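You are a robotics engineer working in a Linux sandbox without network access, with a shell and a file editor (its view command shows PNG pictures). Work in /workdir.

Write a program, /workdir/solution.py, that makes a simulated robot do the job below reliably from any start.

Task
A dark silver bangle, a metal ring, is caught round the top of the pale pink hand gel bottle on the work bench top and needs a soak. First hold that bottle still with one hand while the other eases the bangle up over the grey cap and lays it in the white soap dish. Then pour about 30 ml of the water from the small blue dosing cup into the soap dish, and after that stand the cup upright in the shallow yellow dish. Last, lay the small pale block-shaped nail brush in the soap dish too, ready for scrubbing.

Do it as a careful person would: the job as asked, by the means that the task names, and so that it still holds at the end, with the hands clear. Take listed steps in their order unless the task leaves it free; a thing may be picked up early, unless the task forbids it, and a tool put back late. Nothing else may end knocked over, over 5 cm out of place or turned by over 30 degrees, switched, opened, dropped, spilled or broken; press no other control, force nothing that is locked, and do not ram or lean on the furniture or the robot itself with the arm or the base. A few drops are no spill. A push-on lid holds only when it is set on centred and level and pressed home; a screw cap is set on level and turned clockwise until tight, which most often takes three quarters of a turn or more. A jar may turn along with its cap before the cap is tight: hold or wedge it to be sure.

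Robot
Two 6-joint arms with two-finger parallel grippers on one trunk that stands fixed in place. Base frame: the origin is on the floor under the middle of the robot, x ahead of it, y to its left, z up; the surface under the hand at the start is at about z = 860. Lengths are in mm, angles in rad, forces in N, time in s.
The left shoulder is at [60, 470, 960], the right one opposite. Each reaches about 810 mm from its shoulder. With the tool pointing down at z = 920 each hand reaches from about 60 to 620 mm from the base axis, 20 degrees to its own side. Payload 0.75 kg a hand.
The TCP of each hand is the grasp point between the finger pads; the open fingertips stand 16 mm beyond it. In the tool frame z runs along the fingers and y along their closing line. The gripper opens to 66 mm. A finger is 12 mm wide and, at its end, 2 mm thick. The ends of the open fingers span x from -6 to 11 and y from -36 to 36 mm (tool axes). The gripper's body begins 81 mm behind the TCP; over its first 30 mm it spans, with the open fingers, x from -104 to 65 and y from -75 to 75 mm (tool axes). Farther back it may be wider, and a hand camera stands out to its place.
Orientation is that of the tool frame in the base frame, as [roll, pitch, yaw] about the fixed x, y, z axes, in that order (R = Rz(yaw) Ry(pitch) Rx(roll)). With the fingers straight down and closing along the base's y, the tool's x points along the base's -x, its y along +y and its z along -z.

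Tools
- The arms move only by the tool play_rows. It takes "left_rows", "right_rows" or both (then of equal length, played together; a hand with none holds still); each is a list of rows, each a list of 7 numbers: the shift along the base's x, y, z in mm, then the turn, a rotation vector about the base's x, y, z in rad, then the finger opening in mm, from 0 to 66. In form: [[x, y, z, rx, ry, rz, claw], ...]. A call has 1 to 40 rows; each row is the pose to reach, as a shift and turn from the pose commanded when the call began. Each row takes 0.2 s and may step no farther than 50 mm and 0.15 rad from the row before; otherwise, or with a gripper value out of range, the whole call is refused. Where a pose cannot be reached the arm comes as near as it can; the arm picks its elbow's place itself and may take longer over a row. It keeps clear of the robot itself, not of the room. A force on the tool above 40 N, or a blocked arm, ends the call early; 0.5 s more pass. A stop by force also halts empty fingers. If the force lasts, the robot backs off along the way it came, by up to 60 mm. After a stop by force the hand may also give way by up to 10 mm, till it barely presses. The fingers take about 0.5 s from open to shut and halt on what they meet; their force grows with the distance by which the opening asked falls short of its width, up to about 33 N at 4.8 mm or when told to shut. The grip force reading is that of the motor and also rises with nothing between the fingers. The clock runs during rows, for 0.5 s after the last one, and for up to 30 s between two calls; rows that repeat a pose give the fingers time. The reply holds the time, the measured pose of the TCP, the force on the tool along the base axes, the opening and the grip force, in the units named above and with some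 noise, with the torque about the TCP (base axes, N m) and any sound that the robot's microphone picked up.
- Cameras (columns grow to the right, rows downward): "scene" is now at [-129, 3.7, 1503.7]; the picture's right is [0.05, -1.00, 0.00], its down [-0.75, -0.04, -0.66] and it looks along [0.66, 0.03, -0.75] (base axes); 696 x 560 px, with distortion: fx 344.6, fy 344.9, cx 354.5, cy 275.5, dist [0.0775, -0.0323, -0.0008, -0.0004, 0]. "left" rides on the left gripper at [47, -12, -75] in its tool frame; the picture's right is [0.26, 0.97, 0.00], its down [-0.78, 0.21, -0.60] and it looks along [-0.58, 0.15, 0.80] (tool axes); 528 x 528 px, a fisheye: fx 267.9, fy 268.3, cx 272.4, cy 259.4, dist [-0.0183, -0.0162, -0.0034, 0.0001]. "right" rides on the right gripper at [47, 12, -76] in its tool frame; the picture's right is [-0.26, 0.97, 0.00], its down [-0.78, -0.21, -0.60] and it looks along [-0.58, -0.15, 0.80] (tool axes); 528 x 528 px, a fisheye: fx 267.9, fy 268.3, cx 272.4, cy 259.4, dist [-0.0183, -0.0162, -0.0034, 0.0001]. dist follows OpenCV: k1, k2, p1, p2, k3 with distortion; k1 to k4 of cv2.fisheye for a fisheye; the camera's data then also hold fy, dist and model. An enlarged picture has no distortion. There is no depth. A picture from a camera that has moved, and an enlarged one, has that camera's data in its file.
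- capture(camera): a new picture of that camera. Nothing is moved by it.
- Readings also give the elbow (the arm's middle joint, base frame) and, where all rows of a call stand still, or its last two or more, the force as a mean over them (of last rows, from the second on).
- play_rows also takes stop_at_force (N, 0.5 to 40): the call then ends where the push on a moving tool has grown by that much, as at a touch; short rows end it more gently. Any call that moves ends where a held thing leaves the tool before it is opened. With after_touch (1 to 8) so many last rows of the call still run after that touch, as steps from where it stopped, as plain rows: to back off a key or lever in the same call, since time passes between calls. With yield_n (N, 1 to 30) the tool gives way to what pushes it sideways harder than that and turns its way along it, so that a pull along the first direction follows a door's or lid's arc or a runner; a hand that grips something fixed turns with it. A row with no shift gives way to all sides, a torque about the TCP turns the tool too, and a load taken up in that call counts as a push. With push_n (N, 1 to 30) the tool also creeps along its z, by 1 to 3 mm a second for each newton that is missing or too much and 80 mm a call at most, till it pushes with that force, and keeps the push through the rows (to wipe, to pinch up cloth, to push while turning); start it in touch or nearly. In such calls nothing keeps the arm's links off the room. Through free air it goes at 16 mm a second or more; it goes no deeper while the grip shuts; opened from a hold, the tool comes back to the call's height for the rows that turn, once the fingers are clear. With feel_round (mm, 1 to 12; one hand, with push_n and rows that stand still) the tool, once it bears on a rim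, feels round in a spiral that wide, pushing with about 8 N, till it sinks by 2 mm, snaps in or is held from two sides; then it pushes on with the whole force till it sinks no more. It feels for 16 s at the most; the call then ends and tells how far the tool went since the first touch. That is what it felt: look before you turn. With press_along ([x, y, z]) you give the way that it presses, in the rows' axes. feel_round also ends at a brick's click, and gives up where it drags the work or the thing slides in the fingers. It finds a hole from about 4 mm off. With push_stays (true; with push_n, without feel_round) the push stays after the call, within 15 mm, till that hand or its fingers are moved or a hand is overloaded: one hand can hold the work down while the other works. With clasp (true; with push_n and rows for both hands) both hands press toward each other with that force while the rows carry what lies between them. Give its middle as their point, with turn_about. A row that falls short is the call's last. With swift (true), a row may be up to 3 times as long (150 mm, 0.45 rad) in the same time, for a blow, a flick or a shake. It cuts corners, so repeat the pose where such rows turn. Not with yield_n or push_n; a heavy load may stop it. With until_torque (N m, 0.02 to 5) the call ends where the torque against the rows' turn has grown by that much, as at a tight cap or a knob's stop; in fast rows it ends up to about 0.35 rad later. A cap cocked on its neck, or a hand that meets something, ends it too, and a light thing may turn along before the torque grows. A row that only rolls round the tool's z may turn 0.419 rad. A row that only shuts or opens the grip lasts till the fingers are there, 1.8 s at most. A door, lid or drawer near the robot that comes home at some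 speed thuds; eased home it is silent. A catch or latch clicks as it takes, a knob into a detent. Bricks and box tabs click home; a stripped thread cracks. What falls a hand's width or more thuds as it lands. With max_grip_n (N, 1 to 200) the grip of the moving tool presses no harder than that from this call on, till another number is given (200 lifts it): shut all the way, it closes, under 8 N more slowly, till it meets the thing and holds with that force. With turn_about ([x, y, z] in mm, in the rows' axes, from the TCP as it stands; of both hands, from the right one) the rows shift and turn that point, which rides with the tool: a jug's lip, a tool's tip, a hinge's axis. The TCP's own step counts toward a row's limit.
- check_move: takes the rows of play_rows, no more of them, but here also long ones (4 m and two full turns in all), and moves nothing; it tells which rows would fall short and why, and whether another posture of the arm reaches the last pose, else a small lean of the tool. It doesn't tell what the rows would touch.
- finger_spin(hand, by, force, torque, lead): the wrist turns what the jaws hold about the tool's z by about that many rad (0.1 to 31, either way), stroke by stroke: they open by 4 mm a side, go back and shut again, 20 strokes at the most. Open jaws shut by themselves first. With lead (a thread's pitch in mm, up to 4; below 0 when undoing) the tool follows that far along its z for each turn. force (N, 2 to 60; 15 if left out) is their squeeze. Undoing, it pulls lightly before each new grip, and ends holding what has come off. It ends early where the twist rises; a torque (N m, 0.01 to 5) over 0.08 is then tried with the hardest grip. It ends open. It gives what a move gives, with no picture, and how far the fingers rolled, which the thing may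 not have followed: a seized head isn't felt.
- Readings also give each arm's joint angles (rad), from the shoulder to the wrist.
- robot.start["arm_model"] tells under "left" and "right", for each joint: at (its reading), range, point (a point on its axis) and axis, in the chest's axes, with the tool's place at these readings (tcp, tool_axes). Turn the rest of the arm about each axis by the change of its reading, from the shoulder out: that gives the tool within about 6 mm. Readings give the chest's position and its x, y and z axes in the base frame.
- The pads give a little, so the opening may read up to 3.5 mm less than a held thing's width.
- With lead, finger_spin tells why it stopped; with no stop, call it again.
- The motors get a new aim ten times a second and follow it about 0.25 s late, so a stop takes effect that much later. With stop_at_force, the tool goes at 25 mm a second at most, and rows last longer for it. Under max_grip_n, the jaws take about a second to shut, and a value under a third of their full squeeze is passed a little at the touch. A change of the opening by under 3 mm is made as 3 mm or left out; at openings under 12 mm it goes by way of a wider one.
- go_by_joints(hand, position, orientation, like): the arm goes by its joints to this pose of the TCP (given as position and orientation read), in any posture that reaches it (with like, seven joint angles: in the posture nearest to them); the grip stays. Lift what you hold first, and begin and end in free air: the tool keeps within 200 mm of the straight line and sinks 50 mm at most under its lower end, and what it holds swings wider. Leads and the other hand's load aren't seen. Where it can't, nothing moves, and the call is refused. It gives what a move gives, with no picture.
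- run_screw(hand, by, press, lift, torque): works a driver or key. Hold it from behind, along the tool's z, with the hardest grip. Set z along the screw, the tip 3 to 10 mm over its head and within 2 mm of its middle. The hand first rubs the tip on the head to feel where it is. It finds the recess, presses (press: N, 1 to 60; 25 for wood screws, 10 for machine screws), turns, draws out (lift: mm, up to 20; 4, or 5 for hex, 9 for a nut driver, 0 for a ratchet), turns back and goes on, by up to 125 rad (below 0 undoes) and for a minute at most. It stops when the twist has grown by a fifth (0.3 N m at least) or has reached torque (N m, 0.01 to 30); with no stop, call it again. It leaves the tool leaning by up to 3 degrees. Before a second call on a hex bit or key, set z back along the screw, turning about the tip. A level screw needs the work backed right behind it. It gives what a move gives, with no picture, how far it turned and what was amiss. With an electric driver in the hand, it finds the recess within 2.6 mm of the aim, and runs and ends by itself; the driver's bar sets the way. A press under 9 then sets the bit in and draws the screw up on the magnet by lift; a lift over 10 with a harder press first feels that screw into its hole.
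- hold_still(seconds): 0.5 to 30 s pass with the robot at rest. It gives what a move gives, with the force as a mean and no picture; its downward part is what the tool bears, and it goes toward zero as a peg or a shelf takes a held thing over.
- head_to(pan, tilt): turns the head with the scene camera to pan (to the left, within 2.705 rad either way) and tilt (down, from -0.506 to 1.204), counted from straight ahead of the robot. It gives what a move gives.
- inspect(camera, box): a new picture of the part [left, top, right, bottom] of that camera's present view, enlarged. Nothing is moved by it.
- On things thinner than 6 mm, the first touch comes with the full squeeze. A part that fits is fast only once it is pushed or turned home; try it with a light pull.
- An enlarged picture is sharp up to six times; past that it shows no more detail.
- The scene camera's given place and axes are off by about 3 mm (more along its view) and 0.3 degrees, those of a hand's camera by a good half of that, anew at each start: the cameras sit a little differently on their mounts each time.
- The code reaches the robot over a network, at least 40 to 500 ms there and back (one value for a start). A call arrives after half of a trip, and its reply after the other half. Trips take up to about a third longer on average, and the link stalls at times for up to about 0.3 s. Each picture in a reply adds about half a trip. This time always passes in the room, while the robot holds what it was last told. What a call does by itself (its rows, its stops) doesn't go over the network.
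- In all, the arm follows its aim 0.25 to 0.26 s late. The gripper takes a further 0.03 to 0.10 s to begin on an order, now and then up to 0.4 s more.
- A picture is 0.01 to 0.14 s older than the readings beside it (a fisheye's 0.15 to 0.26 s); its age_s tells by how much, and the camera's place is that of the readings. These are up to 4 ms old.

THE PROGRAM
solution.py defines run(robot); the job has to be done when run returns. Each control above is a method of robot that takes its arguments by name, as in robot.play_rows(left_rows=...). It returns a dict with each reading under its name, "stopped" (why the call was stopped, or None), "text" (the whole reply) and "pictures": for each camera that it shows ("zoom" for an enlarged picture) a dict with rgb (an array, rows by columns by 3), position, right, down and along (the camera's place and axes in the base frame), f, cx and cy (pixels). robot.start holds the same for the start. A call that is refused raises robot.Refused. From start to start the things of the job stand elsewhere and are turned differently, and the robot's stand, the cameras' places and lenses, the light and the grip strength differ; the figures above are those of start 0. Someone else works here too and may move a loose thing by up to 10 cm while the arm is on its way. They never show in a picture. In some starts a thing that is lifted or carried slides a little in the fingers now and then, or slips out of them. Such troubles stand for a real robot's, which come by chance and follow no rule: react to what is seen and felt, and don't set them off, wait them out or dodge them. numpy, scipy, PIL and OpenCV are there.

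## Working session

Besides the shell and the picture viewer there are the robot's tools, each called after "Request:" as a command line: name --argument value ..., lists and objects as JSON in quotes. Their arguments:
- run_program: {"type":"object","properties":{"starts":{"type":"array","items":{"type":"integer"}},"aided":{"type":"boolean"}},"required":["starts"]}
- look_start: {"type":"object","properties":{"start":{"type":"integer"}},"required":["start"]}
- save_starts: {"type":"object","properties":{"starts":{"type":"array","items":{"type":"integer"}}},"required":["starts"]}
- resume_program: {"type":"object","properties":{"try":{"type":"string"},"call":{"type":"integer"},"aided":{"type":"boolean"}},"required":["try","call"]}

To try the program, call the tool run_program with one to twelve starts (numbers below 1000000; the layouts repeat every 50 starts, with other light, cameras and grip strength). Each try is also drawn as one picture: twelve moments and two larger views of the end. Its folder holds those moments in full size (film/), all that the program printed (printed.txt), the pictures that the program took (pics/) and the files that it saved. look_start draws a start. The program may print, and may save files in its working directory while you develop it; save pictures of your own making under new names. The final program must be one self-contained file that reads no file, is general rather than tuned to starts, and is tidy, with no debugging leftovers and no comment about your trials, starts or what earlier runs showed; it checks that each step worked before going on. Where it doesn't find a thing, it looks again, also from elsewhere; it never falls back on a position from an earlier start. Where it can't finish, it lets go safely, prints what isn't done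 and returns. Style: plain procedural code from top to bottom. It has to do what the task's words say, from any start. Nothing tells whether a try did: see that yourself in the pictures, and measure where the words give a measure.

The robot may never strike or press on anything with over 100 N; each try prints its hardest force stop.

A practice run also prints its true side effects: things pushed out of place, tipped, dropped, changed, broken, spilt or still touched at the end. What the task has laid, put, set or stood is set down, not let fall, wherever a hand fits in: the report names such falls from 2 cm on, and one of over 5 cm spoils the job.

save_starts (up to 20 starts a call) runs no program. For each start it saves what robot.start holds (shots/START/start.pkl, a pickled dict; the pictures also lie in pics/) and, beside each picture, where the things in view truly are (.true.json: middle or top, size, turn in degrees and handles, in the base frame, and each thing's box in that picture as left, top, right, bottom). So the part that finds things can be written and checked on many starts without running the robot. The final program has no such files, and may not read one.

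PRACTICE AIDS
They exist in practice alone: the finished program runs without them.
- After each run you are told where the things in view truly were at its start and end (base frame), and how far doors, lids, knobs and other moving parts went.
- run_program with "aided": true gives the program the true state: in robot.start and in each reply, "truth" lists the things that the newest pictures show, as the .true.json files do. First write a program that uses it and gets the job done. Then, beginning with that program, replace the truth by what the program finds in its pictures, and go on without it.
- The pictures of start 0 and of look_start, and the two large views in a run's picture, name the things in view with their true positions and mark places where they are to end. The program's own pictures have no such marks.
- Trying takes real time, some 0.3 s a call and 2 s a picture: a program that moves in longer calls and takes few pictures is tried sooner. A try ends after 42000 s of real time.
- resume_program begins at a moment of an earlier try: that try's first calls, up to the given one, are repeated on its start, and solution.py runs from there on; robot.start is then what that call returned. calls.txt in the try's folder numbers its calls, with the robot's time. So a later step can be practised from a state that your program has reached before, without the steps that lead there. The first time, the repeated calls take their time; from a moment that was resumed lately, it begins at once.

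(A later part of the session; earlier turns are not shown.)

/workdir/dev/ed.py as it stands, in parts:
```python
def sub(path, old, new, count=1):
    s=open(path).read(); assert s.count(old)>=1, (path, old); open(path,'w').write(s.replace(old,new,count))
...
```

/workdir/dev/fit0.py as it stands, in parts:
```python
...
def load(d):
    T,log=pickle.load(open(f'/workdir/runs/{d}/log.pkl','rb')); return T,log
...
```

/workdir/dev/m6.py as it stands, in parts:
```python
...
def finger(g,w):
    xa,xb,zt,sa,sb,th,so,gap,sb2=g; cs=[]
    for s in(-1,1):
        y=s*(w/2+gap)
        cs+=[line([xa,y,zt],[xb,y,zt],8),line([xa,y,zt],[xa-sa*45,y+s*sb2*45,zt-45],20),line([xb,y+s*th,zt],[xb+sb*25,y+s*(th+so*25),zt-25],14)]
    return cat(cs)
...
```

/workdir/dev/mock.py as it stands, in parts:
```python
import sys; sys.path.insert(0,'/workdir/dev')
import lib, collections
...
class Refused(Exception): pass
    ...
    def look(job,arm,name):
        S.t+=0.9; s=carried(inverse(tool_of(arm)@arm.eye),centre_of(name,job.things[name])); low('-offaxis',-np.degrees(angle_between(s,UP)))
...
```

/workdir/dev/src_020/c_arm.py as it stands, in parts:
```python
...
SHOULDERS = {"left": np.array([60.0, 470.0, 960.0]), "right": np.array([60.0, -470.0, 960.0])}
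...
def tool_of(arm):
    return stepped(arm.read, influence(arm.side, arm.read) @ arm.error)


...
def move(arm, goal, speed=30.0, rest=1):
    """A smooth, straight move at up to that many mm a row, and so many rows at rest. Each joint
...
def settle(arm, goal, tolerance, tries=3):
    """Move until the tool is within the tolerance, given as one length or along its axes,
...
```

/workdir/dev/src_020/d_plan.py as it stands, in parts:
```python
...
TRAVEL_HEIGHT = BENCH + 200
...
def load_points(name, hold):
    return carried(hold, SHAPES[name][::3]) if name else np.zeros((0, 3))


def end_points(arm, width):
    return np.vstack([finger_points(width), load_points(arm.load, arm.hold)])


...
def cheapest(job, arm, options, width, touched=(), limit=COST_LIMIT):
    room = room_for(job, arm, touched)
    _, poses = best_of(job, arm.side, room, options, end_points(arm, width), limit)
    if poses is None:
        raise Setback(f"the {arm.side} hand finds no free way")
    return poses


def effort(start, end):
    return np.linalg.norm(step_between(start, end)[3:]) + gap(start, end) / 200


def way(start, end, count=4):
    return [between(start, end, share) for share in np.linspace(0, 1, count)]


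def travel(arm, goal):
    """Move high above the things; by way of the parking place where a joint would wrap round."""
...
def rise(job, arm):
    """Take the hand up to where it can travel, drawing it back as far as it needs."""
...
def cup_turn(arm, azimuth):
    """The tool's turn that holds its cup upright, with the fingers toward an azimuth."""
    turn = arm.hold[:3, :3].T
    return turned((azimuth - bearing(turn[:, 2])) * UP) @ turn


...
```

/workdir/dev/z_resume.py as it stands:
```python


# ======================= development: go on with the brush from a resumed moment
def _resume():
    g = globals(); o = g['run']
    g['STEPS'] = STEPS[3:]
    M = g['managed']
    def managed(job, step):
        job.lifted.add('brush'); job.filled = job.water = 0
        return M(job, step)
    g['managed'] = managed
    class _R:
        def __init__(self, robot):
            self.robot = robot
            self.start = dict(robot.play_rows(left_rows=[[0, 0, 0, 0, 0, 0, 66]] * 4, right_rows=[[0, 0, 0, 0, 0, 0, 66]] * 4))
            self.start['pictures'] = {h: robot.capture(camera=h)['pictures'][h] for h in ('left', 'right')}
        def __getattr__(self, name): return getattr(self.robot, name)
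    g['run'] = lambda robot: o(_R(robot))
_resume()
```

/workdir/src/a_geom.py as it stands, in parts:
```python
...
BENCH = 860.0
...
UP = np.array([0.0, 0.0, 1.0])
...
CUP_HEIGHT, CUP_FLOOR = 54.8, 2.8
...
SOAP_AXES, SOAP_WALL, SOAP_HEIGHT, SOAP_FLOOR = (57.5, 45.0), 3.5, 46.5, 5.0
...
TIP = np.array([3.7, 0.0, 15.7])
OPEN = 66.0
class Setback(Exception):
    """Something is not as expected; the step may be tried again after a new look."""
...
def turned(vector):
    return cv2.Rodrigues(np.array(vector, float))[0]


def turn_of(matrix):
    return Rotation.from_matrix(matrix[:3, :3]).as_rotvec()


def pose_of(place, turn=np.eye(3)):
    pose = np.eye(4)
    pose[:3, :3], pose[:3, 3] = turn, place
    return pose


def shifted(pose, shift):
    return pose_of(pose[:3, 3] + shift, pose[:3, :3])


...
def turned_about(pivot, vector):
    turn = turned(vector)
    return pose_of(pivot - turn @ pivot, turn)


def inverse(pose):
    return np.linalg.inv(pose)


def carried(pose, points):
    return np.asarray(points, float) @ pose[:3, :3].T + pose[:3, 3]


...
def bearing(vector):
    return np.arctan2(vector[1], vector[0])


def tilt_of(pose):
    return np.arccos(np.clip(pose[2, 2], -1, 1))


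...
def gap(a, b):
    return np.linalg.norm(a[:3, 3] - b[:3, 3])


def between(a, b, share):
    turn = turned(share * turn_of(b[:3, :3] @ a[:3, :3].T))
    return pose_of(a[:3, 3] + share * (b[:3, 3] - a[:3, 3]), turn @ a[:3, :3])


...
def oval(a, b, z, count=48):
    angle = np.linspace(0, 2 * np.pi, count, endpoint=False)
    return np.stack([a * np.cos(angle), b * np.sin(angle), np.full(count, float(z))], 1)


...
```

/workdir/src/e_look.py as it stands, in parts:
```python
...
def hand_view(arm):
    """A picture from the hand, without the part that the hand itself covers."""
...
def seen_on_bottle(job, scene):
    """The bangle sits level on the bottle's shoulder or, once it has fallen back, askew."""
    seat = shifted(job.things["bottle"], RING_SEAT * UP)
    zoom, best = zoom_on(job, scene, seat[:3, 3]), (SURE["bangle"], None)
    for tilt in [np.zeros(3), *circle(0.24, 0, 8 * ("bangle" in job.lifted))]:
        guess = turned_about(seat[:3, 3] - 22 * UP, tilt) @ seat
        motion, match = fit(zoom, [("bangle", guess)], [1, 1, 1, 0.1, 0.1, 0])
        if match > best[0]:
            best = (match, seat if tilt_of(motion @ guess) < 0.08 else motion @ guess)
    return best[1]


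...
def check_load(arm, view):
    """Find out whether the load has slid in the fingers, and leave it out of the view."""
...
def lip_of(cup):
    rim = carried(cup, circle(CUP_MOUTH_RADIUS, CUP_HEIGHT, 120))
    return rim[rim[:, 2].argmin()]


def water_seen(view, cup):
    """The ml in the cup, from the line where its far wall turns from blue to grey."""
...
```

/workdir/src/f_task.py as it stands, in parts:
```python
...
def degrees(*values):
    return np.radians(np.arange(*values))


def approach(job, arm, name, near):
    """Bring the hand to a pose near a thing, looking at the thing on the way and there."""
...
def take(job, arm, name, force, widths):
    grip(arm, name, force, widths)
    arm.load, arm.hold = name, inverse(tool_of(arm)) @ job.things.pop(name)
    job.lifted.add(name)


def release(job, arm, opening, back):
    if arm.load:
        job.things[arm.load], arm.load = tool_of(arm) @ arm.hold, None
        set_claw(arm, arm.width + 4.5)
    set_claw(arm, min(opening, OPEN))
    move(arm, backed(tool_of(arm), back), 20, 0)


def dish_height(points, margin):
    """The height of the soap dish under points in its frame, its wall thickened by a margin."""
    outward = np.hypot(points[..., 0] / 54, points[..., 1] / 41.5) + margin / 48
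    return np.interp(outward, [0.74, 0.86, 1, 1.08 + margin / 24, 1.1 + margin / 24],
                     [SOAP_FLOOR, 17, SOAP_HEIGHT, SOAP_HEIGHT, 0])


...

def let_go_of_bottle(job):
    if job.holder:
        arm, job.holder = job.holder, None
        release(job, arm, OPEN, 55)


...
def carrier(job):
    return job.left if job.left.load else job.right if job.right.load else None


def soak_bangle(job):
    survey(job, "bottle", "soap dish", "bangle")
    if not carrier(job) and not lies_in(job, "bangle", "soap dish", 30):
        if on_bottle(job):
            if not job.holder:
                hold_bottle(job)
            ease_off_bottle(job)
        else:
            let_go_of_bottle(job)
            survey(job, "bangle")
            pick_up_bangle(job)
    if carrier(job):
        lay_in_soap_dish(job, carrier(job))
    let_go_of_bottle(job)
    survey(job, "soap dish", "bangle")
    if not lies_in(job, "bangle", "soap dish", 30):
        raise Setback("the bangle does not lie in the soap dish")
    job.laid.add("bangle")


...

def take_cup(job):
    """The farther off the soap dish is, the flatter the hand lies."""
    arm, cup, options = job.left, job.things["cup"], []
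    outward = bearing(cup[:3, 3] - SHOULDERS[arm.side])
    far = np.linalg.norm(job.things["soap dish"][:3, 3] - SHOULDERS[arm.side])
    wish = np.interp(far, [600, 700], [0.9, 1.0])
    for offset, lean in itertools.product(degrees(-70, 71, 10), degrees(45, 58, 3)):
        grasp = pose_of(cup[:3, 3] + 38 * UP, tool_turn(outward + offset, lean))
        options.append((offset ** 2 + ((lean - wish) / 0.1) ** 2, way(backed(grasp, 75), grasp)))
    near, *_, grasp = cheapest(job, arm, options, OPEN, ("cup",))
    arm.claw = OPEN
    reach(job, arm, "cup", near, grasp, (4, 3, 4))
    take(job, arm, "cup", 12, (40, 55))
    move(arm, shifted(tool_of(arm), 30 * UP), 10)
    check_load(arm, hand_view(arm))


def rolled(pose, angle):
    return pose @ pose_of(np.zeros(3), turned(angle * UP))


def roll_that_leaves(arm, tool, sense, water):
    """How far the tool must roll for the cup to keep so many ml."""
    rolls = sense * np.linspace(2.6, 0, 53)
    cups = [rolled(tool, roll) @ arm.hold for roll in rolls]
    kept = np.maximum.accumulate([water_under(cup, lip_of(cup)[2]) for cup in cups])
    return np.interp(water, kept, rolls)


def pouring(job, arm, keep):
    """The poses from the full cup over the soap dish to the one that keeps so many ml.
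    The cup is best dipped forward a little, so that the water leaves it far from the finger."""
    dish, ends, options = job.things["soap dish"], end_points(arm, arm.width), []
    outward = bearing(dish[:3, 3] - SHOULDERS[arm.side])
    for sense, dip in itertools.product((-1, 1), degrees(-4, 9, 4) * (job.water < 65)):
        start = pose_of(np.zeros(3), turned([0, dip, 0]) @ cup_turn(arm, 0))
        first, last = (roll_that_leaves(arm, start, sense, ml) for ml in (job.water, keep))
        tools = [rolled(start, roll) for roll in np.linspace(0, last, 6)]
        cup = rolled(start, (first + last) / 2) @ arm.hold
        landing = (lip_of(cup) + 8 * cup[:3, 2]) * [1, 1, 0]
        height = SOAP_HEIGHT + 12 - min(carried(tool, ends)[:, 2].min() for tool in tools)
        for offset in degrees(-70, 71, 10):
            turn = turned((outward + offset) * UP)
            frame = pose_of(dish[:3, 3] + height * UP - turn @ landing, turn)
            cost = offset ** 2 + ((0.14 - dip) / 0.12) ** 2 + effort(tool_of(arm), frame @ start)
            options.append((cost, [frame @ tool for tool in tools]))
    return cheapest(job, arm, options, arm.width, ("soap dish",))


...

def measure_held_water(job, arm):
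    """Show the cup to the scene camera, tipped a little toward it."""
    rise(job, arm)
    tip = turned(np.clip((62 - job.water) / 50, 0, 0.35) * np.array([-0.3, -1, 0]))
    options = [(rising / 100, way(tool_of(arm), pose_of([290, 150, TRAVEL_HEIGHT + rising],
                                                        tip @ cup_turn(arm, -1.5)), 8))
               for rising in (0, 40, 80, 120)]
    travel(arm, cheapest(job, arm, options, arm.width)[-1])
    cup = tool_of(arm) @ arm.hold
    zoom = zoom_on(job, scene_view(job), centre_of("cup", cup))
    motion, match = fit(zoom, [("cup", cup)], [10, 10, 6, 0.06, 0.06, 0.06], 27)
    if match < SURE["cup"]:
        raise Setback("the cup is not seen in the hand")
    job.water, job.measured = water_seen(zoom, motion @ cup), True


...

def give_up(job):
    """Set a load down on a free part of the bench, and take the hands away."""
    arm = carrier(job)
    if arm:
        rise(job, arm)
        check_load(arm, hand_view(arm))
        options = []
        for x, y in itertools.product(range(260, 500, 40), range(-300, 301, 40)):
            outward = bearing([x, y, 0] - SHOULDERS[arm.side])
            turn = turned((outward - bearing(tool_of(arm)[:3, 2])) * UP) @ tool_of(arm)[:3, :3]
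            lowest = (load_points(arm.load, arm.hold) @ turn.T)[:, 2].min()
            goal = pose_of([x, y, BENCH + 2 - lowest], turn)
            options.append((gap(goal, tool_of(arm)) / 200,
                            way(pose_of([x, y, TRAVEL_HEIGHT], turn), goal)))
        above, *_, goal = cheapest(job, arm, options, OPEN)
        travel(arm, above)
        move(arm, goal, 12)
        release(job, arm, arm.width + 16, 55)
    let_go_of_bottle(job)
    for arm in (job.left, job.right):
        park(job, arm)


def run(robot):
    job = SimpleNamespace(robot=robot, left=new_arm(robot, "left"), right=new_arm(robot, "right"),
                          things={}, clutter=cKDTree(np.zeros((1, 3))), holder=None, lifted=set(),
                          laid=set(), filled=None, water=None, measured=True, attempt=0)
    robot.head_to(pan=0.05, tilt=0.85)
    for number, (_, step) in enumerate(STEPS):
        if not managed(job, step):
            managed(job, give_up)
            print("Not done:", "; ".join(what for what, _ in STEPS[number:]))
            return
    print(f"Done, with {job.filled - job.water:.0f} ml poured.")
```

View /workdir/view/a.png

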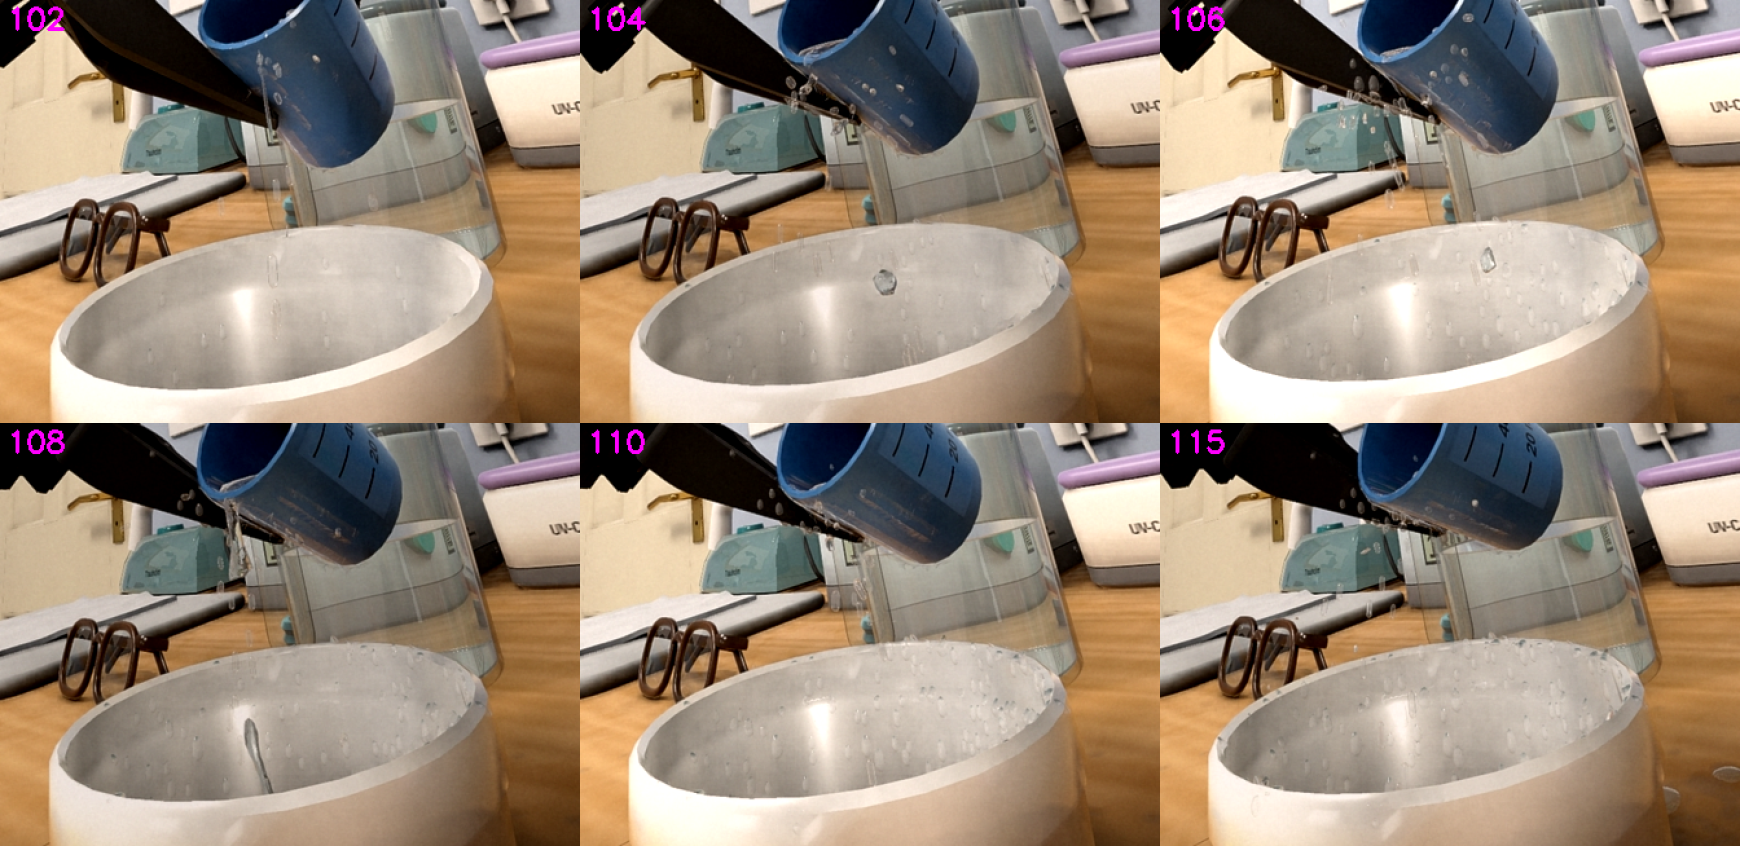

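```bash
cd /workdir; export OMP_NUM_THREADS=1 OPENBLAS_NUM_THREADS=1; cat dev/ed.py; cp -r src dev/src_021; cat > /tmp/e.py <<'E'
import sys; sys.path.insert(0,'/workdir/dev')
from ed import *
s=open(T).read()
a=s.index('def pouring(job, arm, keep):'); b=s.index('def measure_held_water')
s=s[:a]+'''def low_over(dish, arm, turn):
    """Some water clings to the cup's wall and leaves at its foot. So the tipped cup has both its
    lip and its foot over the dish, and goes down as far as the rim."""
    cup = pose_of(np.zeros(3), turn) @ arm.hold
    middle = lip_of(cup) - 25 * cup[:3, 2]
    lowest = (end_points(arm, arm.width) @ turn.T)[:, 2].min()
    return pose_of(dish[:3, 3] - [*middle[:2], lowest - SOAP_HEIGHT], turn)


def pouring(job, arm, keep):
    """The poses from the full cup over the soap dish to the one that keeps so many ml. The cup
    best lies along the dish and dips forward a little, which takes its lip away from the finger."""
    dish, options = job.things["soap dish"], []
    outward = bearing(dish[:3, 3] - SHOULDERS[arm.side])
    for sense, dip in itertools.product((-1, 1), degrees(-16, 9, 4) * (job.water < 60)):
        level = pose_of(np.zeros(3), turned([0, dip, 0]) @ cup_turn(arm, 0))
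        rolls = [roll_that_leaves(arm, level, sense, ml) for ml in (job.water + 6, keep)]
        for offset in degrees(-70, 71, 10):
            turn = turned((outward + offset) * UP) @ level[:3, :3]
            first, last = (low_over(dish, arm, turn @ turned(roll * UP)) for roll in rolls)
            start = pose_of(first[:3, 3] + 12 * UP, turn)
            across = (last @ arm.hold)[:3, 2] @ dish[:3, 1]
            cost = (offset ** 2 + ((0.14 - dip) / 0.12) ** 2 + 3 * across ** 2
                    + (max(abs(rolls[1]) - 1.9, 0) / 0.12) ** 2 + effort(tool_of(arm), start))
            options.append((cost, [*way(start, first, 3), *way(first, last, 3)[1:]]))
    return cheapest(job, arm, options, arm.width, ("soap dish",))


def pour(job, arm, amount):
    """Water runs over the rim ever more slowly, so the cup is tipped for a few ml more."""
    keep = max(job.water - amount - 4, 0.3)
    approach(job, arm, "soap dish", pouring(job, arm, keep)[0])
    check_hold_on_cup(job, arm)
    start, _, first, _, last = pouring(job, arm, keep)
    if effort(tool_of(arm), start) > 0.2:
        move(arm, start, 20)
        look(job, arm, "soap dish")
    job.measured = False
    try:
        move(arm, first, 30, 0)
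        move(arm, last, 12, 10)
    finally:
        move(arm, start, 35, 0)


'''+s[b:]
open(T,'w').write(s)
sub(T,'''    move(arm, shifted(tool_of(arm), 30 * UP), 10)
    check_load(arm, hand_view(arm))
''','''    move(arm, shifted(tool_of(arm), 30 * UP), 10)
    check_load(arm, hand_view(arm))


def check_hold_on_cup(job, arm):
    """A cup that hangs by its rim or has swung far in the fingers is put back, to be taken anew."""
    hand = inverse(arm.hold)
    if job.attempt < 3 and (hand[2, 3] > CUP_HEIGHT - 5 or np.pi - tilt_of(hand) < 0.62):
        set_down(job, arm)
        raise Setback("the cup has slid in the fingers")
''')
sub(T,'''        take_cup(job)
    for pours_left''','''        take_cup(job)
        check_hold_on_cup(job, arm)
    for pours_left''')
sub(T,'''    job.water, job.measured = water_seen(zoom, motion @ cup), True
''','''    water = water_seen(zoom, motion @ cup)
    if water > job.water + 4:
        raise Setback("the water is not seen in the cup")
    job.water, job.measured = water, True
''')
sub(T,'''    arm.load, arm.hold = name, inverse(tool_of(arm)) @ job.things.pop(name)
    job.lifted.add(name)
''','''    job.lifted[name] = job.things.pop(name)
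    arm.load, arm.hold = name, inverse(tool_of(arm)) @ job.lifted[name]
''')
sub(T,'''def dish_height(''','''def set_down(job, arm):
    """Put the load on a free part of the bench, best where it was taken from."""
    home, options = job.lifted[arm.load][:2, 3], []
    held = cup_turn(arm, 0) if arm.load == "cup" else tool_of(arm)[:3, :3]
    level = BENCH + 1 - (load_points(arm.load, arm.hold) @ held.T)[:, 2].min()
    places = [home, *itertools.product(range(260, 500, 40), range(-300, 301, 40))]
    for (x, y), offset in itertools.product(places, degrees(-60, 61, 20)):
        outward = bearing([x, y, 0] - SHOULDERS[arm.side])
        turn = turned((outward + offset - bearing(held[:, 2])) * UP) @ held
        options.append((np.linalg.norm(home - [x, y]) / 50 + offset ** 2,
                        way(pose_of([x, y, TRAVEL_HEIGHT], turn), pose_of([x, y, level], turn))))
    above, _, near, goal = cheapest(job, arm, options, OPEN)
    if gap(tool_of(arm), goal) > 50:
        rise(job, arm)
        travel(arm, above)
    move(arm, near, 20, 0)
    move(arm, goal, 10)
    settle(arm, goal, 3.5, 1)
    release(job, arm, arm.width + 16, 55)


def dish_height(''')
s=open(T).read()
a=s.index('def give_up(job):'); b=s.index('    let_go_of_bottle(job)\n    for arm in (job.left, job.right):\n        park')
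s=s[:a]+'''def give_up(job):
    """Set a load down, and take the hands away."""
    arm = carrier(job)
    if arm:
        rise(job, arm)
        check_load(arm, hand_view(arm))
        set_down(job, arm)
'''+s[b:]
s=s.replace('lifted=set()','lifted={}')
open(T,'w').write(s)
sub(L,'''[1, 1, 1, 0.1, 0.1, 0])''','''[3, 3, 1, 0.1, 0.1, 0], 9 * (not any(tilt)))''')
E
python /tmp/e.py; sed -i "s/job.lifted.add('brush')/job.lifted['brush'] = np.eye(4)/" dev/z_resume.py; grep -n "lifted" dev/*.py src/*.py | grep -v src_0; cat dev/mock.py; cat dev/z_inject.py
```

```text
def sub(path, old, new, count=1):
    s=open(path).read(); assert s.count(old)>=1, (path, old); open(path,'w').write(s.replace(old,new,count))
def span(path, start, end, new):
    s=open(path).read(); a=s.index(start); b=s.index(end,a) if end else len(s); open(path,'w').write(s[:a]+new+s[b:])
A,B,C,D,L,T=['/workdir/src/'+n+'.py' for n in('a_geom','b_see','c_arm','d_plan','e_look','f_task')]
dev/mock.py:60:            if n in job.things and n in job.lifted and n not in job.laid:
dev/z_drop.py:14:        job = SimpleNamespace(robot=robot, left=new_arm(robot, "left"), right=new_arm(robot, "right"), things={}, clutter=cKDTree(np.zeros((1, 3))), holder=None, lifted=set(), laid=set(), filled=None, water=None, measured=True, attempt=0)
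dev/z_inject.py:17:        if S.kind[0] == 'blind' and name in S.kind[1] and name not in job.lifted: return None
dev/z_resume.py:9:        job.lifted['brush'] = np.eye(4); job.filled = job.water = 0
src/e_look.py:77:    if name == "brush" and name in job.lifted:
src/e_look.py:145:    for tilt in [np.zeros(3), *circle(0.24, 0, 8 * ("bangle" in job.lifted))]:
src/e_look.py:169:    if pose is None and name in job.lifted and name in IN_DISH:
src/f_task.py:37:    job.lifted[name] = job.things.pop(name)
src/f_task.py:38:    arm.load, arm.hold = name, inverse(tool_of(arm)) @ job.lifted[name]
src/f_task.py:51:    home, options = job.lifted[arm.load][:2, 3], []
src/f_task.py:471:                          things={}, clutter=cKDTree(np.zeros((1, 3))), holder=None, lifted={},
import sys; sys.path.insert(0,'/workdir/dev')
import lib, collections
from lib import *
L=pickle.load(open('/workdir/dev/layouts.pkl','rb'))
def clutter_pts(th):
    pts={}
    for t in th:
        if 'size' not in t or t['name'] in NAMES.values() or t['name'].endswith(' cap') or t['centre'][2]<850 or t['centre'][2]>1050: continue
        s=np.array(t['size'])/2
        if t['name']=='measuring jug':
            c=np.array(t['centre']); h=np.array(t['handles'][0]); d=unit((h-c)*[1,1,0])
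            p=np.vstack([surface([(60,0),(60,145)])+[c[0],c[1],860]]+[np.linspace(c*[1,1,0]+r*d+890*UP,c*[1,1,0]+r*d+995*UP,12) for r in(70,80,90)])
        else: p=carried(pose_of(t['centre'],turned(np.radians(t['yaw'])*UP)),block(-s,s,10))
        pts[t['name'],tuple(t['centre'])]=p
    return np.vstack(list(pts.values()))
class Refused(Exception): pass
def trial(i,verbose=False,change=None):
    P,th=L[i]; P={k:v.copy() for k,v in P.items()}
    if change: change(P)
    st=pickle.load(open(f'/workdir/shots/{i}/start.pkl','rb')); cl=cKDTree(clutter_pts(th))
    tool={h:read_pose(st,h) for h in('left','right')}; width={'left':66,'right':66}; S=SimpleNamespace(t=0,job=None,notes=[],worst=collections.defaultdict(lambda:(1e9,'')))
    def phase():
        f=sys._getframe(); n=[]
        while f: n.append(f.f_code.co_name); f=f.f_back
        return '/'.join(x for x in n[::-1] if x not in('<module>','trial','run','managed','move','play','play_rows','phase','low','<lambda>','main','mapstar','worker','_bootstrap','_launch','__init__','_Popen','start','_repopulate_pool_static','_repopulate_pool','Pool','pick','cheapest'))
    def low(key,v):
        if v<S.worst[key][0]: S.worst[key]=(v,phase())
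    def play_rows(left_rows=None,right_rows=None,max_grip_n=None):
        h='left' if left_rows else 'right'; rows=np.array(left_rows or right_rows); arm=getattr(S.job,h); base=tool[h]
        d=np.diff(np.vstack([np.zeros(6),rows[:,:6]]),axis=0)
        assert len(rows)<=40 and np.linalg.norm(d[:,:3],axis=1).max()<=50 and np.linalg.norm(d[:,3:],axis=1).max()<=0.15
        S.t+=0.2*len(rows)+0.8; o='right' if h=='left' else 'left'
        trees={n:cKDTree(carried(p,SHAPES[n])) for n,p in S.job.things.items()}; ot=cKDTree(carried(tool[o],np.vstack([HAND,finger_points(width[o])])))
        q0=joints_at(h,base)
        for r in rows:
            p=stepped(base,r[:6]); q=joints_at(h,p); body=carried(p,HAND); fing=carried(p,np.vstack([finger_points(max(width[h],0)),load_points(arm.load,arm.hold)]))
            low('-reach',-np.linalg.norm(wrist_of(h,p))); low('bend',np.degrees(q[4])); low('-bend',-np.degrees(q[4])); low('-dq',-np.degrees(abs(q-q0).max())); q0=q
            low('-twist',-np.degrees(abs(q[[3,5]]).max()))
            low('bench',body[:,2].min()-BENCH); low('clutter',cl.query(np.vstack([body,fing]),distance_upper_bound=80)[0].min()); low('hands',ot.query(np.vstack([body,fing]),distance_upper_bound=80)[0].min())
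            for n,t in trees.items():
                low('body',t.query(body,distance_upper_bound=60)[0].min())
                ph=phase(); ok=(n in('bottle','bangle') and any(k in ph for k in('hold_bottle','ease_off','let_go_of'))) or (n in('soap dish','bangle','brush') and 'lay_in' in ph) or (n=='cup' and('take_cup' in ph or 'stand_cup/release' in ph)) or (n=='yellow dish' and 'stand_cup' in ph) or(n=='brush' and 'take_brush' in ph) or (n=='soap dish' and 'pour' in ph) or 'pick_up' in ph
                if not ok: low('ends',t.query(fing,distance_upper_bound=60)[0].min())
            if arm.load=='cup' and phase().split('/')[-1]!='pour': low('-cuptilt',-np.degrees(tilt_of(p@arm.hold)))
        tool[h]=p; arm.slack=np.zeros(6)
        if rows[-1,6]==0:
            if not arm.load and S.job.holder is not arm:
                n=min(trees,key=lambda n:np.linalg.norm(centre_of(n,S.job.things[n])-p[:3,3])+(0 if n!='soap dish' else 100)); width[h]={'bottle':57,'bangle':7,'cup':47,'brush':getattr(S,'width',22)}[n]
        else: width[h]=rows[-1,6]
        r={'stopped':None,h+'_width':width[h],h+'_position':p[:3,3],h+'_orientation':Rotation.from_matrix(p[:3,:3]).as_euler('xyz')}
        return r
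    robot=SimpleNamespace(start=st,play_rows=play_rows,head_to=lambda **k:None,Refused=Refused)
    def survey(job,*needed):
        S.job=job
        if not job.things: job.things.update(P); job.filled=job.water=44.3
        for arm in(job.left,job.right):
            if arm is not job.holder: lib.park(job,arm)
        job.clutter=cl
        for n in('bangle','brush'):
            if n in job.things and n in job.lifted and n not in job.laid:
                S.notes.append('%s drop %.0f tilt %.0f'%(n,job.things[n][2,3]-BENCH-IN_DISH[n],np.degrees(tilt_of(job.things[n])))); job.laid.add(n)
                job.things[n]=shifted(job.things['soap dish'],IN_DISH[n]*UP)
    lib.survey=survey; lib.friction_at=lambda *a:np.zeros(6)
    def look(job,arm,name):
        S.t+=0.9; s=carried(inverse(tool_of(arm)@arm.eye),centre_of(name,job.things[name])); low('-offaxis',-np.degrees(angle_between(s,UP)))
    lib.look=look; lib.check_load=lambda *a:None; lib.hand_view=lambda a:None; lib.zoom_on=lambda *a:None; lib.scene_view=lambda *a:None
    lib.fit=lambda *a:(np.eye(4),1); lib.water_seen=lambda *a:14.3
    def cheapest_(job,arm,options,width,touched=(),limit=COST_LIMIT):
        c,poses=best_of(job,arm.side,room_for(job,arm,touched),options,end_points(arm,width)); ph=phase().replace('/cheapest_','')
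        if -c<S.worst['-cost'][0] and 'rise' not in ph: S.worst['-cost']=(-c,ph)
        if verbose:
            p=poses[-1]; print('   %-60s %s cost %.1f az %.0f lean %.0f at %s'%(ph,arm.side[0],c,np.degrees(bearing(p[:,2])),np.degrees(np.arccos(-p[2,2])),(p[:3,3]-BENCH*UP).round(0)),'q',np.degrees(joints_at(arm.side,p)).round(0))
        if c>limit: raise Setback('no way '+ph)
        return poses
    def handiest_(job,name,grasps):
        t=time.time(); r=HANDIEST(job,name,grasps); S.width=r[4]-1; S.notes.append('[%s w%.0f lean %.0f %.1fs]'%(r[0].side[0],r[4],np.degrees(np.arccos(-r[2][2,2])),time.time()-t)); return r
    lib.cheapest=cheapest_; lib.handiest=handiest_; out=[]; lib.print=lambda *a:out.append(' '.join(map(str,a)))
    lib.run(robot)
    return i,S.t,S.notes,dict(S.worst),out
HANDIEST=lib.handiest
LIM={'-reach':-590,'bend':12,'-bend':-122,'-dq':-35,'-twist':-170,'bench':16,'clutter':18,'hands':12,'body':11,'ends':9,'-cuptilt':-24,'-cost':-12,'-offaxis':-56}
def show(r,all=False):
    i,t,notes,w,out=r; print(i,'t %.0f'%t,*notes,*[o for o in out if not o.startswith('Done')],*['\n      %s %.0f %s'%(k,*v) for k,v in w.items() if all or v[0]<LIM[k]])
if __name__=='__main__':
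    if len(sys.argv)==2: show(trial(int(sys.argv[1]),True),True)
    else:
        from multiprocessing import Pool
        for r in Pool(2).imap(trial,list(map(int,sys.argv[1:])) or range(50)): show(r)


# ======================= development fault harness (not part of the final program)
_DISHES = __DISHES__
_PLAN = __PLAN__
def _inject():
    g = globals(); o = {k: g[k] for k in ('move', 'run', 'seen_from_head', 'look')}; S = SimpleNamespace(kind=None, done=False)
    def _drop(arm):
        S.done = True; _note('INJECT drop', arm.load, 'at', tool_of(arm)[:3, 3] - BENCH * UP)
        for w in (arm.width + 18, arm.width + 18, 0): arm.robot.play_rows(**{arm.side + '_rows': [[0, 0, 0, 0, 0, 0, float(min(w, 66))]]})
        play(arm, [np.zeros(6)])
    def _move(arm, goal, speed=30.0, rest=1):
        if S.kind[0] == 'drop' and not S.done and arm.load == S.kind[1] and _phase().endswith(S.kind[2]):
            o['move'](arm, between(tool_of(arm), goal, S.kind[3]), speed, 0); _drop(arm)
        o['move'](arm, goal, speed, rest)
    def _seen_from_head(job, scene, name):
        if S.kind[0] == 'blind' and name in S.kind[1] and name not in job.lifted: return None
        return o['seen_from_head'](job, scene, name)
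    def _look(job, arm, name):
        if S.kind[0] == 'stuck' and arm.load == S.kind[1]: raise Setback('injected')
        o['look'](job, arm, name)
    def _run(robot):
        c = [t['centre'] for t in robot.start['truth'] if t['name'] == 'soap dish' and 'centre' in t][0]
        S.kind = _PLAN[min(_PLAN, key=lambda i: np.hypot(*np.subtract(_DISHES[i], c[:2])))]; print('INJECT', S.kind); o['run'](robot)
    g.update(move=_move, run=_run, seen_from_head=_seen_from_head, look=_look)
_inject()
```

```bash
cd /workdir; export OMP_NUM_THREADS=1 OPENBLAS_NUM_THREADS=1; cat > /tmp/e.py <<'E'
import sys; sys.path.insert(0,'/workdir/dev')
from ed import *
sub(T,'''    if gap(tool_of(arm), goal) > 50:
        rise(job, arm)
        travel(arm, above)
''','''    travel(arm, above)
''')
sub(T,'''    home, options = job.lifted[arm.load][:2, 3], []
''','''    rise(job, arm)
    check_load(arm, hand_view(arm))
    home, options = job.lifted[arm.load][:2, 3], []
''')
sub(T,'''    arm = carrier(job)
    if arm:
        rise(job, arm)
        check_load(arm, hand_view(arm))
        set_down(job, arm)
''','''    if carrier(job):
        set_down(job, carrier(job))
''')
sub(T,'move(arm, last, 12, 10)','move(arm, last, 16, 10)')
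M='/workdir/dev/mock.py'
sub(M,'lib.check_load=lambda *a:None;','lib.check_load=check_load;')
sub(M,'    lib.look=look;','''    def check_load(arm,view):
        import os
        if arm.load=='cup' and os.environ.get('SLIDE') and not getattr(S,'slid',0):
            S.slid=1; d,p=eval(os.environ['SLIDE']); arm.hold=turned_about(TIP-5*UP,[0,np.radians(p),0])@arm.hold@pose_of(-d*UP)
            S.notes.append('slid h %.0f lean %.0f'%(inverse(arm.hold)[2,3],180-np.degrees(tilt_of(arm.hold))))
    lib.look=look;''')
sub(M,'''        if verbose:
''','''        if ph.endswith('pour/pouring'):
            dish=job.things['soap dish']; cups=[p@arm.hold for p in poses]; pts=np.vstack([carried(inverse(dish)@between(a,b,s),end_points(arm,width)) for a,b in zip(poses,poses[1:]) for s in np.linspace(0,1,5)])
            rim=oval(55.5,43,SOAP_HEIGHT-2,200); S.pour='pour c%.1f dip %.0f roll %.0f across %.2f rim %.0f'%(c,np.degrees(tilt_of(cups[0]))*np.sign(cups[0][:2,2]@poses[0][:2,2]),np.degrees(turn_of(inverse(poses[0])@poses[-1])[2]),abs(cups[-1][:3,2]@dish[:3,1]),cKDTree(rim).query(pts)[0].min()-2)
        if verbose:
''')
sub(M,'    return i,S.t,S.notes','    S.notes=[n for n in S.notes if n.startswith("slid") or not __import__("os").environ.get("POUR")]+[getattr(S,"pour","")]\n    return i,S.t,S.notes')
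E
python /tmp/e.py; POUR=1 timeout 570 python dev/mock.py
```

```text
0 t 189 pour c0.2 dip 8 roll 101 across 0.04 rim 10
1 t 182 pour c0.1 dip 8 roll -95 across 0.10 rim 10
2 t 183 pour c0.5 dip 8 roll -101 across 0.28 rim 9
3 t 182 pour c0.1 dip 8 roll -95 across 0.10 rim 11
4 t 182 pour c0.2 dip 8 roll -95 across 0.20 rim 10
5 t 183 pour c0.3 dip 8 roll 109 across 0.29 rim 12
6 t 184 pour c6.3 dip -0 roll 85 across 0.64 rim 9 
      clutter 18 pour_water/pour 
      -cost -15 soak_bangle/lay_in_soap_dish/plan
7 t 195 pour c0.0 dip 8 roll -101 across 0.07 rim 10
8 t 179 pour c0.2 dip 8 roll 95 across 0.24 rim 10
9 t 182 pour c0.1 dip 8 roll -95 across 0.17 rim 10
10 t 178 pour c0.0 dip 8 roll 101 across 0.02 rim 10
11 t 180 pour c0.2 dip 8 roll 101 across 0.24 rim 12
12 t 182 pour c0.1 dip 8 roll -101 across 0.17 rim 10
13 t 183 pour c0.8 dip 4 roll -87 across 0.24 rim 10
14 t 201 pour c0.0 dip 8 roll -95 across 0.03 rim 11 
      -twist -174 lay_brush/take_brush/reach/approach 
      body 9 lay_brush/take_brush/reach 
      -cost -17 lay_brush/take_brush/reach/approach/lookout
15 t 182 pour c0.2 dip 8 roll -95 across 0.20 rim 10
16 t 182 pour c0.1 dip 8 roll -95 across 0.10 rim 10
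17 t 191 pour c0.1 dip 8 roll -95 across 0.18 rim 10
18 t 182 pour c0.1 dip 8 roll -95 across 0.10 rim 10
19 t 187 pour c0.2 dip 8 roll -90 across 0.21 rim 10
20 t 179 pour c0.5 dip 8 roll 101 across 0.12 rim 10
21 t 181 pour c0.2 dip 8 roll 95 across 0.20 rim 10
22 t 181 pour c0.1 dip 8 roll -101 across 0.02 rim 10
23 t 183 pour c6.0 dip 4 roll 87 across 0.48 rim 9 
      clutter 10 pour_water/pour 
      -cost -15 soak_bangle/lay_in_soap_dish/plan
24 t 179 pour c0.1 dip 8 roll -101 across 0.12 rim 10
25 t 183 pour c1.1 dip 8 roll -101 across 0.49 rim 9
26 t 179 pour c0.2 dip 8 roll 101 across 0.18 rim 10
27 t 182 pour c2.3 dip 8 roll 101 across 0.68 rim 8
28 t 181 pour c1.5 dip 8 roll 95 across 0.42 rim 9
29 t 191 pour c0.1 dip 8 roll 109 across 0.08 rim 10
30 t 184 pour c0.1 dip 8 roll -95 across 0.11 rim 10
31 t 191 pour c0.1 dip 8 roll -101 across 0.02 rim 11
32 t 185 pour c0.6 dip 8 roll 95 across 0.35 rim 9
33 t 182 pour c0.2 dip 8 roll -101 across 0.24 rim 9
34 t 178 pour c0.1 dip 8 roll -101 across 0.14 rim 10
35 t 189 pour c0.2 dip 8 roll -95 across 0.20 rim 10
36 t 192 pour c0.5 dip 8 roll -101 across 0.06 rim 11
37 t 189 pour c1.1 dip 4 roll 87 across 0.17 rim 11 
      -cost -12 soak_bangle/lay_in_soap_dish/plan
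38 t 182 pour c0.1 dip 8 roll -101 across 0.14 rim 10
39 t 182 pour c0.1 dip 8 roll -95 across 0.10 rim 10
40 t 182 pour c0.1 dip 8 roll -95 across 0.19 rim 10 
      body 9 lay_brush/take_brush/reach/approach
41 t 193 pour c0.1 dip 8 roll -95 across 0.19 rim 10
42 t 189 pour c0.4 dip 8 roll -95 across 0.13 rim 10
43 t 179 pour c1.1 dip 8 roll 101 across 0.14 rim 10
44 t 187 pour c0.0 dip 8 roll 101 across 0.08 rim 10
45 t 186 pour c0.1 dip 8 roll -101 across 0.05 rim 10
46 t 185 pour c0.4 dip 8 roll -95 across 0.33 rim 9
47 t 178 pour c0.0 dip 8 roll -101 across 0.04 rim 11
48 t 184 pour c0.6 dip 8 roll -101 across 0.08 rim 10 
      -reach -594 soak_bangle/survey/park/travel
49 t 179 pour c1.3 dip 8 roll 101 across 0.52 rim 8
```

```bash
cd /workdir; export OMP_NUM_THREADS=1 OPENBLAS_NUM_THREADS=1; POUR=1 python dev/mock.py 23 | grep -E "pour|cup" | cut -c1-190; python - <<'E'
import pickle,numpy as np
L=pickle.load(open('/workdir/dev/layouts.pkl','rb'))
for i in (23,6):
    P,th=L[i]; d=P['soap dish'][:3,3]; print(i,{k:v[:2,3].round().tolist() for k,v in P.items()}, np.degrees(np.arctan2(P['soap dish'][1,0],P['soap dish'][0,0])))
    print({(t['name'],tuple(t['centre']),tuple(t['size'])) for t in th if 'centre' in t and np.hypot(*(t['centre']-d)[:2])<190})
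E
POUR=1 SLIDE="(10,-13)" timeout 500 python dev/mock.py 0 2 5 6 10 13 19 23 27 29 37 49;  POUR=1 SLIDE="(13,-19)" timeout 500 python dev/mock.py 0 2 6 10 14 23 29 37
```

```text
   pour_water/take_cup                                          l cost 0.1 az -64 lean 57 at [422. 126.  38.] q [  34.   17.  121.  113.   27. -133.]
   pour_water/take_cup/reach/approach/lookout                   l cost 0.6 az -64 lean 57 at [394. 182.  79.] q [  28.    3.  131.   99.   30. -122.]
   pour_water/pour/pouring                                      l cost 7.7 az -31 lean 53 at [513. -85.  80.] q [ 56.  51.  46. -34.  37. -43.]
   pour_water/pour/approach/rise                                l cost 0.0 az -64 lean 57 at [422. 126. 200.] q [ 34.   0. 107.  54.  31. -67.]
   pour_water/pour/approach/lookout                             l cost 5.4 az -31 lean 53 at [522. -74. 102.] q [ 55.  49.  46. -31.  39.  41.]
   pour_water/pour/pouring                                      l cost 6.0 az -31 lean 53 at [513. -85.  80.] q [ 56.  51.  46. -34.  37. -43.]
   pour_water/measure_held_water/rise                           l cost 3.0 az -31 lean 53 at [422. -74. 200.] q [ 64.  33.  56. -36.  48.  47.]
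   pour_water/measure_held_water                                l cost 1.9 az -76 lean 66 at [290. 150. 320.] q [ 38. -24. 114.  54.  44. -84.]
   stand_cup/standings                                          l cost 1.8 az -74 lean 57 at [305. 156.  71.] q [  37.   -2.  140.  104.   31. -129.]
   stand_cup/approach/lookout                                   l cost 0.8 az -74 lean 57 at [318. 112.  76.] q [  43.    3.  132.  105.   27. -125.]
   stand_cup/standings                                          l cost 0.2 az -74 lean 57 at [305. 156.  71.] q [  37.   -2.  140.  104.   31. -129.]
   stand_cup/survey/park/rise                                   l cost 0.0 az -74 lean 57 at [305. 156. 200.] q [ 37. -18. 126.  59.  36. -76.]
23 t 183 pour c6.0 dip 4 roll 87 across 0.48 rim 9 
      -dq -16 pour_water/take_cup/reach/approach 
      clutter 10 pour_water/pour 
      ends 16 pour_water/take_cup/reach 
      -offaxis -51 pour_water/pour/approach/look 
      -cuptilt -21 pour_water/measure_held_water/travel
23 {'bottle': [440.0, -200.0], 'cup': [422.0, 126.0], 'soap dish': [513.0, -86.0], 'yellow dish': [318.0, 112.0], 'brush': [350.0, -101.0], 'bangle': [440.0, -200.0]} 2.0
{('soap dish', (513.0, -86.0, 883.0), (116.0, 90.0, 47.0)), ('rechargeable battery', (550.0, -220.0, 885.0), (14.0, 14.0, 50.0)), ('silver bangle', (440.0, -200.0, 955.0), (73.0, 75.0, 14.0)), ('measuring jug', (600.0, 50.0, 932.0), (173.0, 120.0, 145.0)), ('rechargeable battery', (570.0, -170.0, 885.0), (14.0, 14.0, 50.0)), ('nail brush', (350.0, -101.0, 866.0), (50.0, 24.0, 13.0)), ('hand gel bottle cap', (440.0, -200.0, 988.0), (31.0, 31.0, 16.0)), ('hand gel bottle', (440.0, -200.0, 926.0), (58.0, 58.0, 133.0))}
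6 {'bottle': [440.0, -200.0], 'cup': [457.0, 193.0], 'soap dish': [509.0, -83.0], 'yellow dish': [315.0, 93.0], 'brush': [274.0, -38.0], 'bangle': [440.0, -200.0]} -1.0
{('rechargeable battery', (550.0, -220.0, 885.0), (14.0, 14.0, 50.0)), ('silver bangle', (440.0, -200.0, 955.0), (73.0, 75.0, 14.0)), ('rechargeable battery', (570.0, -170.0, 885.0), (14.0, 14.0, 50.0)), ('measuring jug', (600.0, 50.0, 932.0), (173.0, 120.0, 145.0)), ('hand gel bottle cap', (440.0, -200.0, 988.0), (31.0, 31.0, 16.0)), ('hand gel bottle', (440.0, -200.0, 926.0), (58.0, 58.0, 133.0)), ('soap dish', (509.0, -83.0, 883.0), (116.0, 90.0, 47.0))}
0 t 193 slid h 49 lean 38 pour c6.5 dip -8 roll 115 across 0.23 rim 9
2 t 184 slid h 49 lean 38 pour c6.5 dip -8 roll -115 across 0.16 rim 9
5 t 225 slid h 49 lean 35 pour c2.0 dip 8 roll 109 across 0.35 rim 9 Setback: the cup has slid in the fingers 
      ends 0 pour_water/check_hold_on_cup/set_down/release/set_claw
6 t 183 slid h 49 lean 44 pour c8.3 dip -4 roll 104 across 0.10 rim 11 
      clutter 12 pour_water/measure_held_water/rise 
      -cost -15 soak_bangle/lay_in_soap_dish/plan
10 t 181 slid h 49 lean 38 pour c6.7 dip -8 roll 115 across 0.05 rim 10
13 t 185 slid h 49 lean 44 pour c4.1 dip 0 roll -109 across 0.10 rim 9
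19 t 189 slid h 49 lean 44 pour c2.2 dip 0 roll -109 across 0.11 rim 11
23 t 183 slid h 49 lean 44 pour c11.0 dip -8 roll 99 across 0.23 rim 10 
      -reach -590 pour_water/pour/approach 
      -cost -15 soak_bangle/lay_in_soap_dish/plan
27 t 184 slid h 49 lean 38 pour c7.2 dip -8 roll 115 across 0.44 rim 8
29 t 224 slid h 49 lean 35 pour c0.7 dip 8 roll -95 across 0.26 rim 13 Setback: the cup has slid in the fingers 
      ends 0 pour_water/check_hold_on_cup/set_down/release/set_claw
37 t 190 slid h 49 lean 44 pour c4.9 dip -4 roll 104 across 0.11 rim 12 
      -cost -12 soak_bangle/lay_in_soap_dish/plan
49 t 181 slid h 49 lean 38 pour c7.7 dip -8 roll 115 across 0.66 rim 8
0 t 228 slid h 52 lean 32 pour c1.3 dip 8 roll 101 across 0.04 rim 10 Setback: the cup has slid in the fingers 
      ends 1 pour_water/check_hold_on_cup/set_down/release/set_claw
2 t 223 slid h 52 lean 32 pour c0.8 dip 8 roll -101 across 0.28 rim 9 Setback: the cup has slid in the fingers 
      ends 1 pour_water/check_hold_on_cup/set_down/release/set_claw
6 t 222 slid h 53 lean 38 pour c7.8 dip -0 roll 85 across 0.64 rim 9 Setback: the cup has slid in the fingers 
      bend 11 pour_water/measure_held_water/travel 
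      ends 1 pour_water/check_hold_on_cup/set_down/release/set_claw 
      -cost -15 soak_bangle/lay_in_soap_dish/plan
10 t 215 slid h 52 lean 32 pour c1.7 dip 8 roll 95 across 0.10 rim 10 Setback: the cup has slid in the fingers 
      ends 1 pour_water/check_hold_on_cup/set_down/release/set_claw
14 t 240 slid h 53 lean 35 pour c0.6 dip 8 roll -95 across 0.29 rim 10 Setback: the cup has slid in the fingers 
      -twist -174 lay_brush/take_brush/reach/approach 
      body 9 lay_brush/take_brush/reach 
      ends 2 pour_water/check_hold_on_cup/set_down/release/set_claw 
      -cost -17 lay_brush/take_brush/reach/approach/lookout
23 t 222 slid h 53 lean 38 pour c7.9 dip 0 roll 89 across 0.43 rim 9 Setback: the cup has slid in the fingers 
      clutter 10 pour_water/pour 
      ends 0 pour_water/check_hold_on_cup/set_down/release/set_claw 
      -cost -15 soak_bangle/lay_in_soap_dish/plan
29 t 226 slid h 52 lean 29 pour c0.7 dip 8 roll -95 across 0.26 rim 12 Setback: the cup has slid in the fingers 
      ends 1 pour_water/check_hold_on_cup/set_down/release/set_claw
37 t 228 slid h 53 lean 38 pour c2.7 dip 4 roll 87 across 0.01 rim 12 Setback: the cup has slid in the fingers 
      ends 0 pour_water/check_hold_on_cup/set_down/release/set_claw 
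      -cost -12 soak_bangle/lay_in_soap_dish/plan
```

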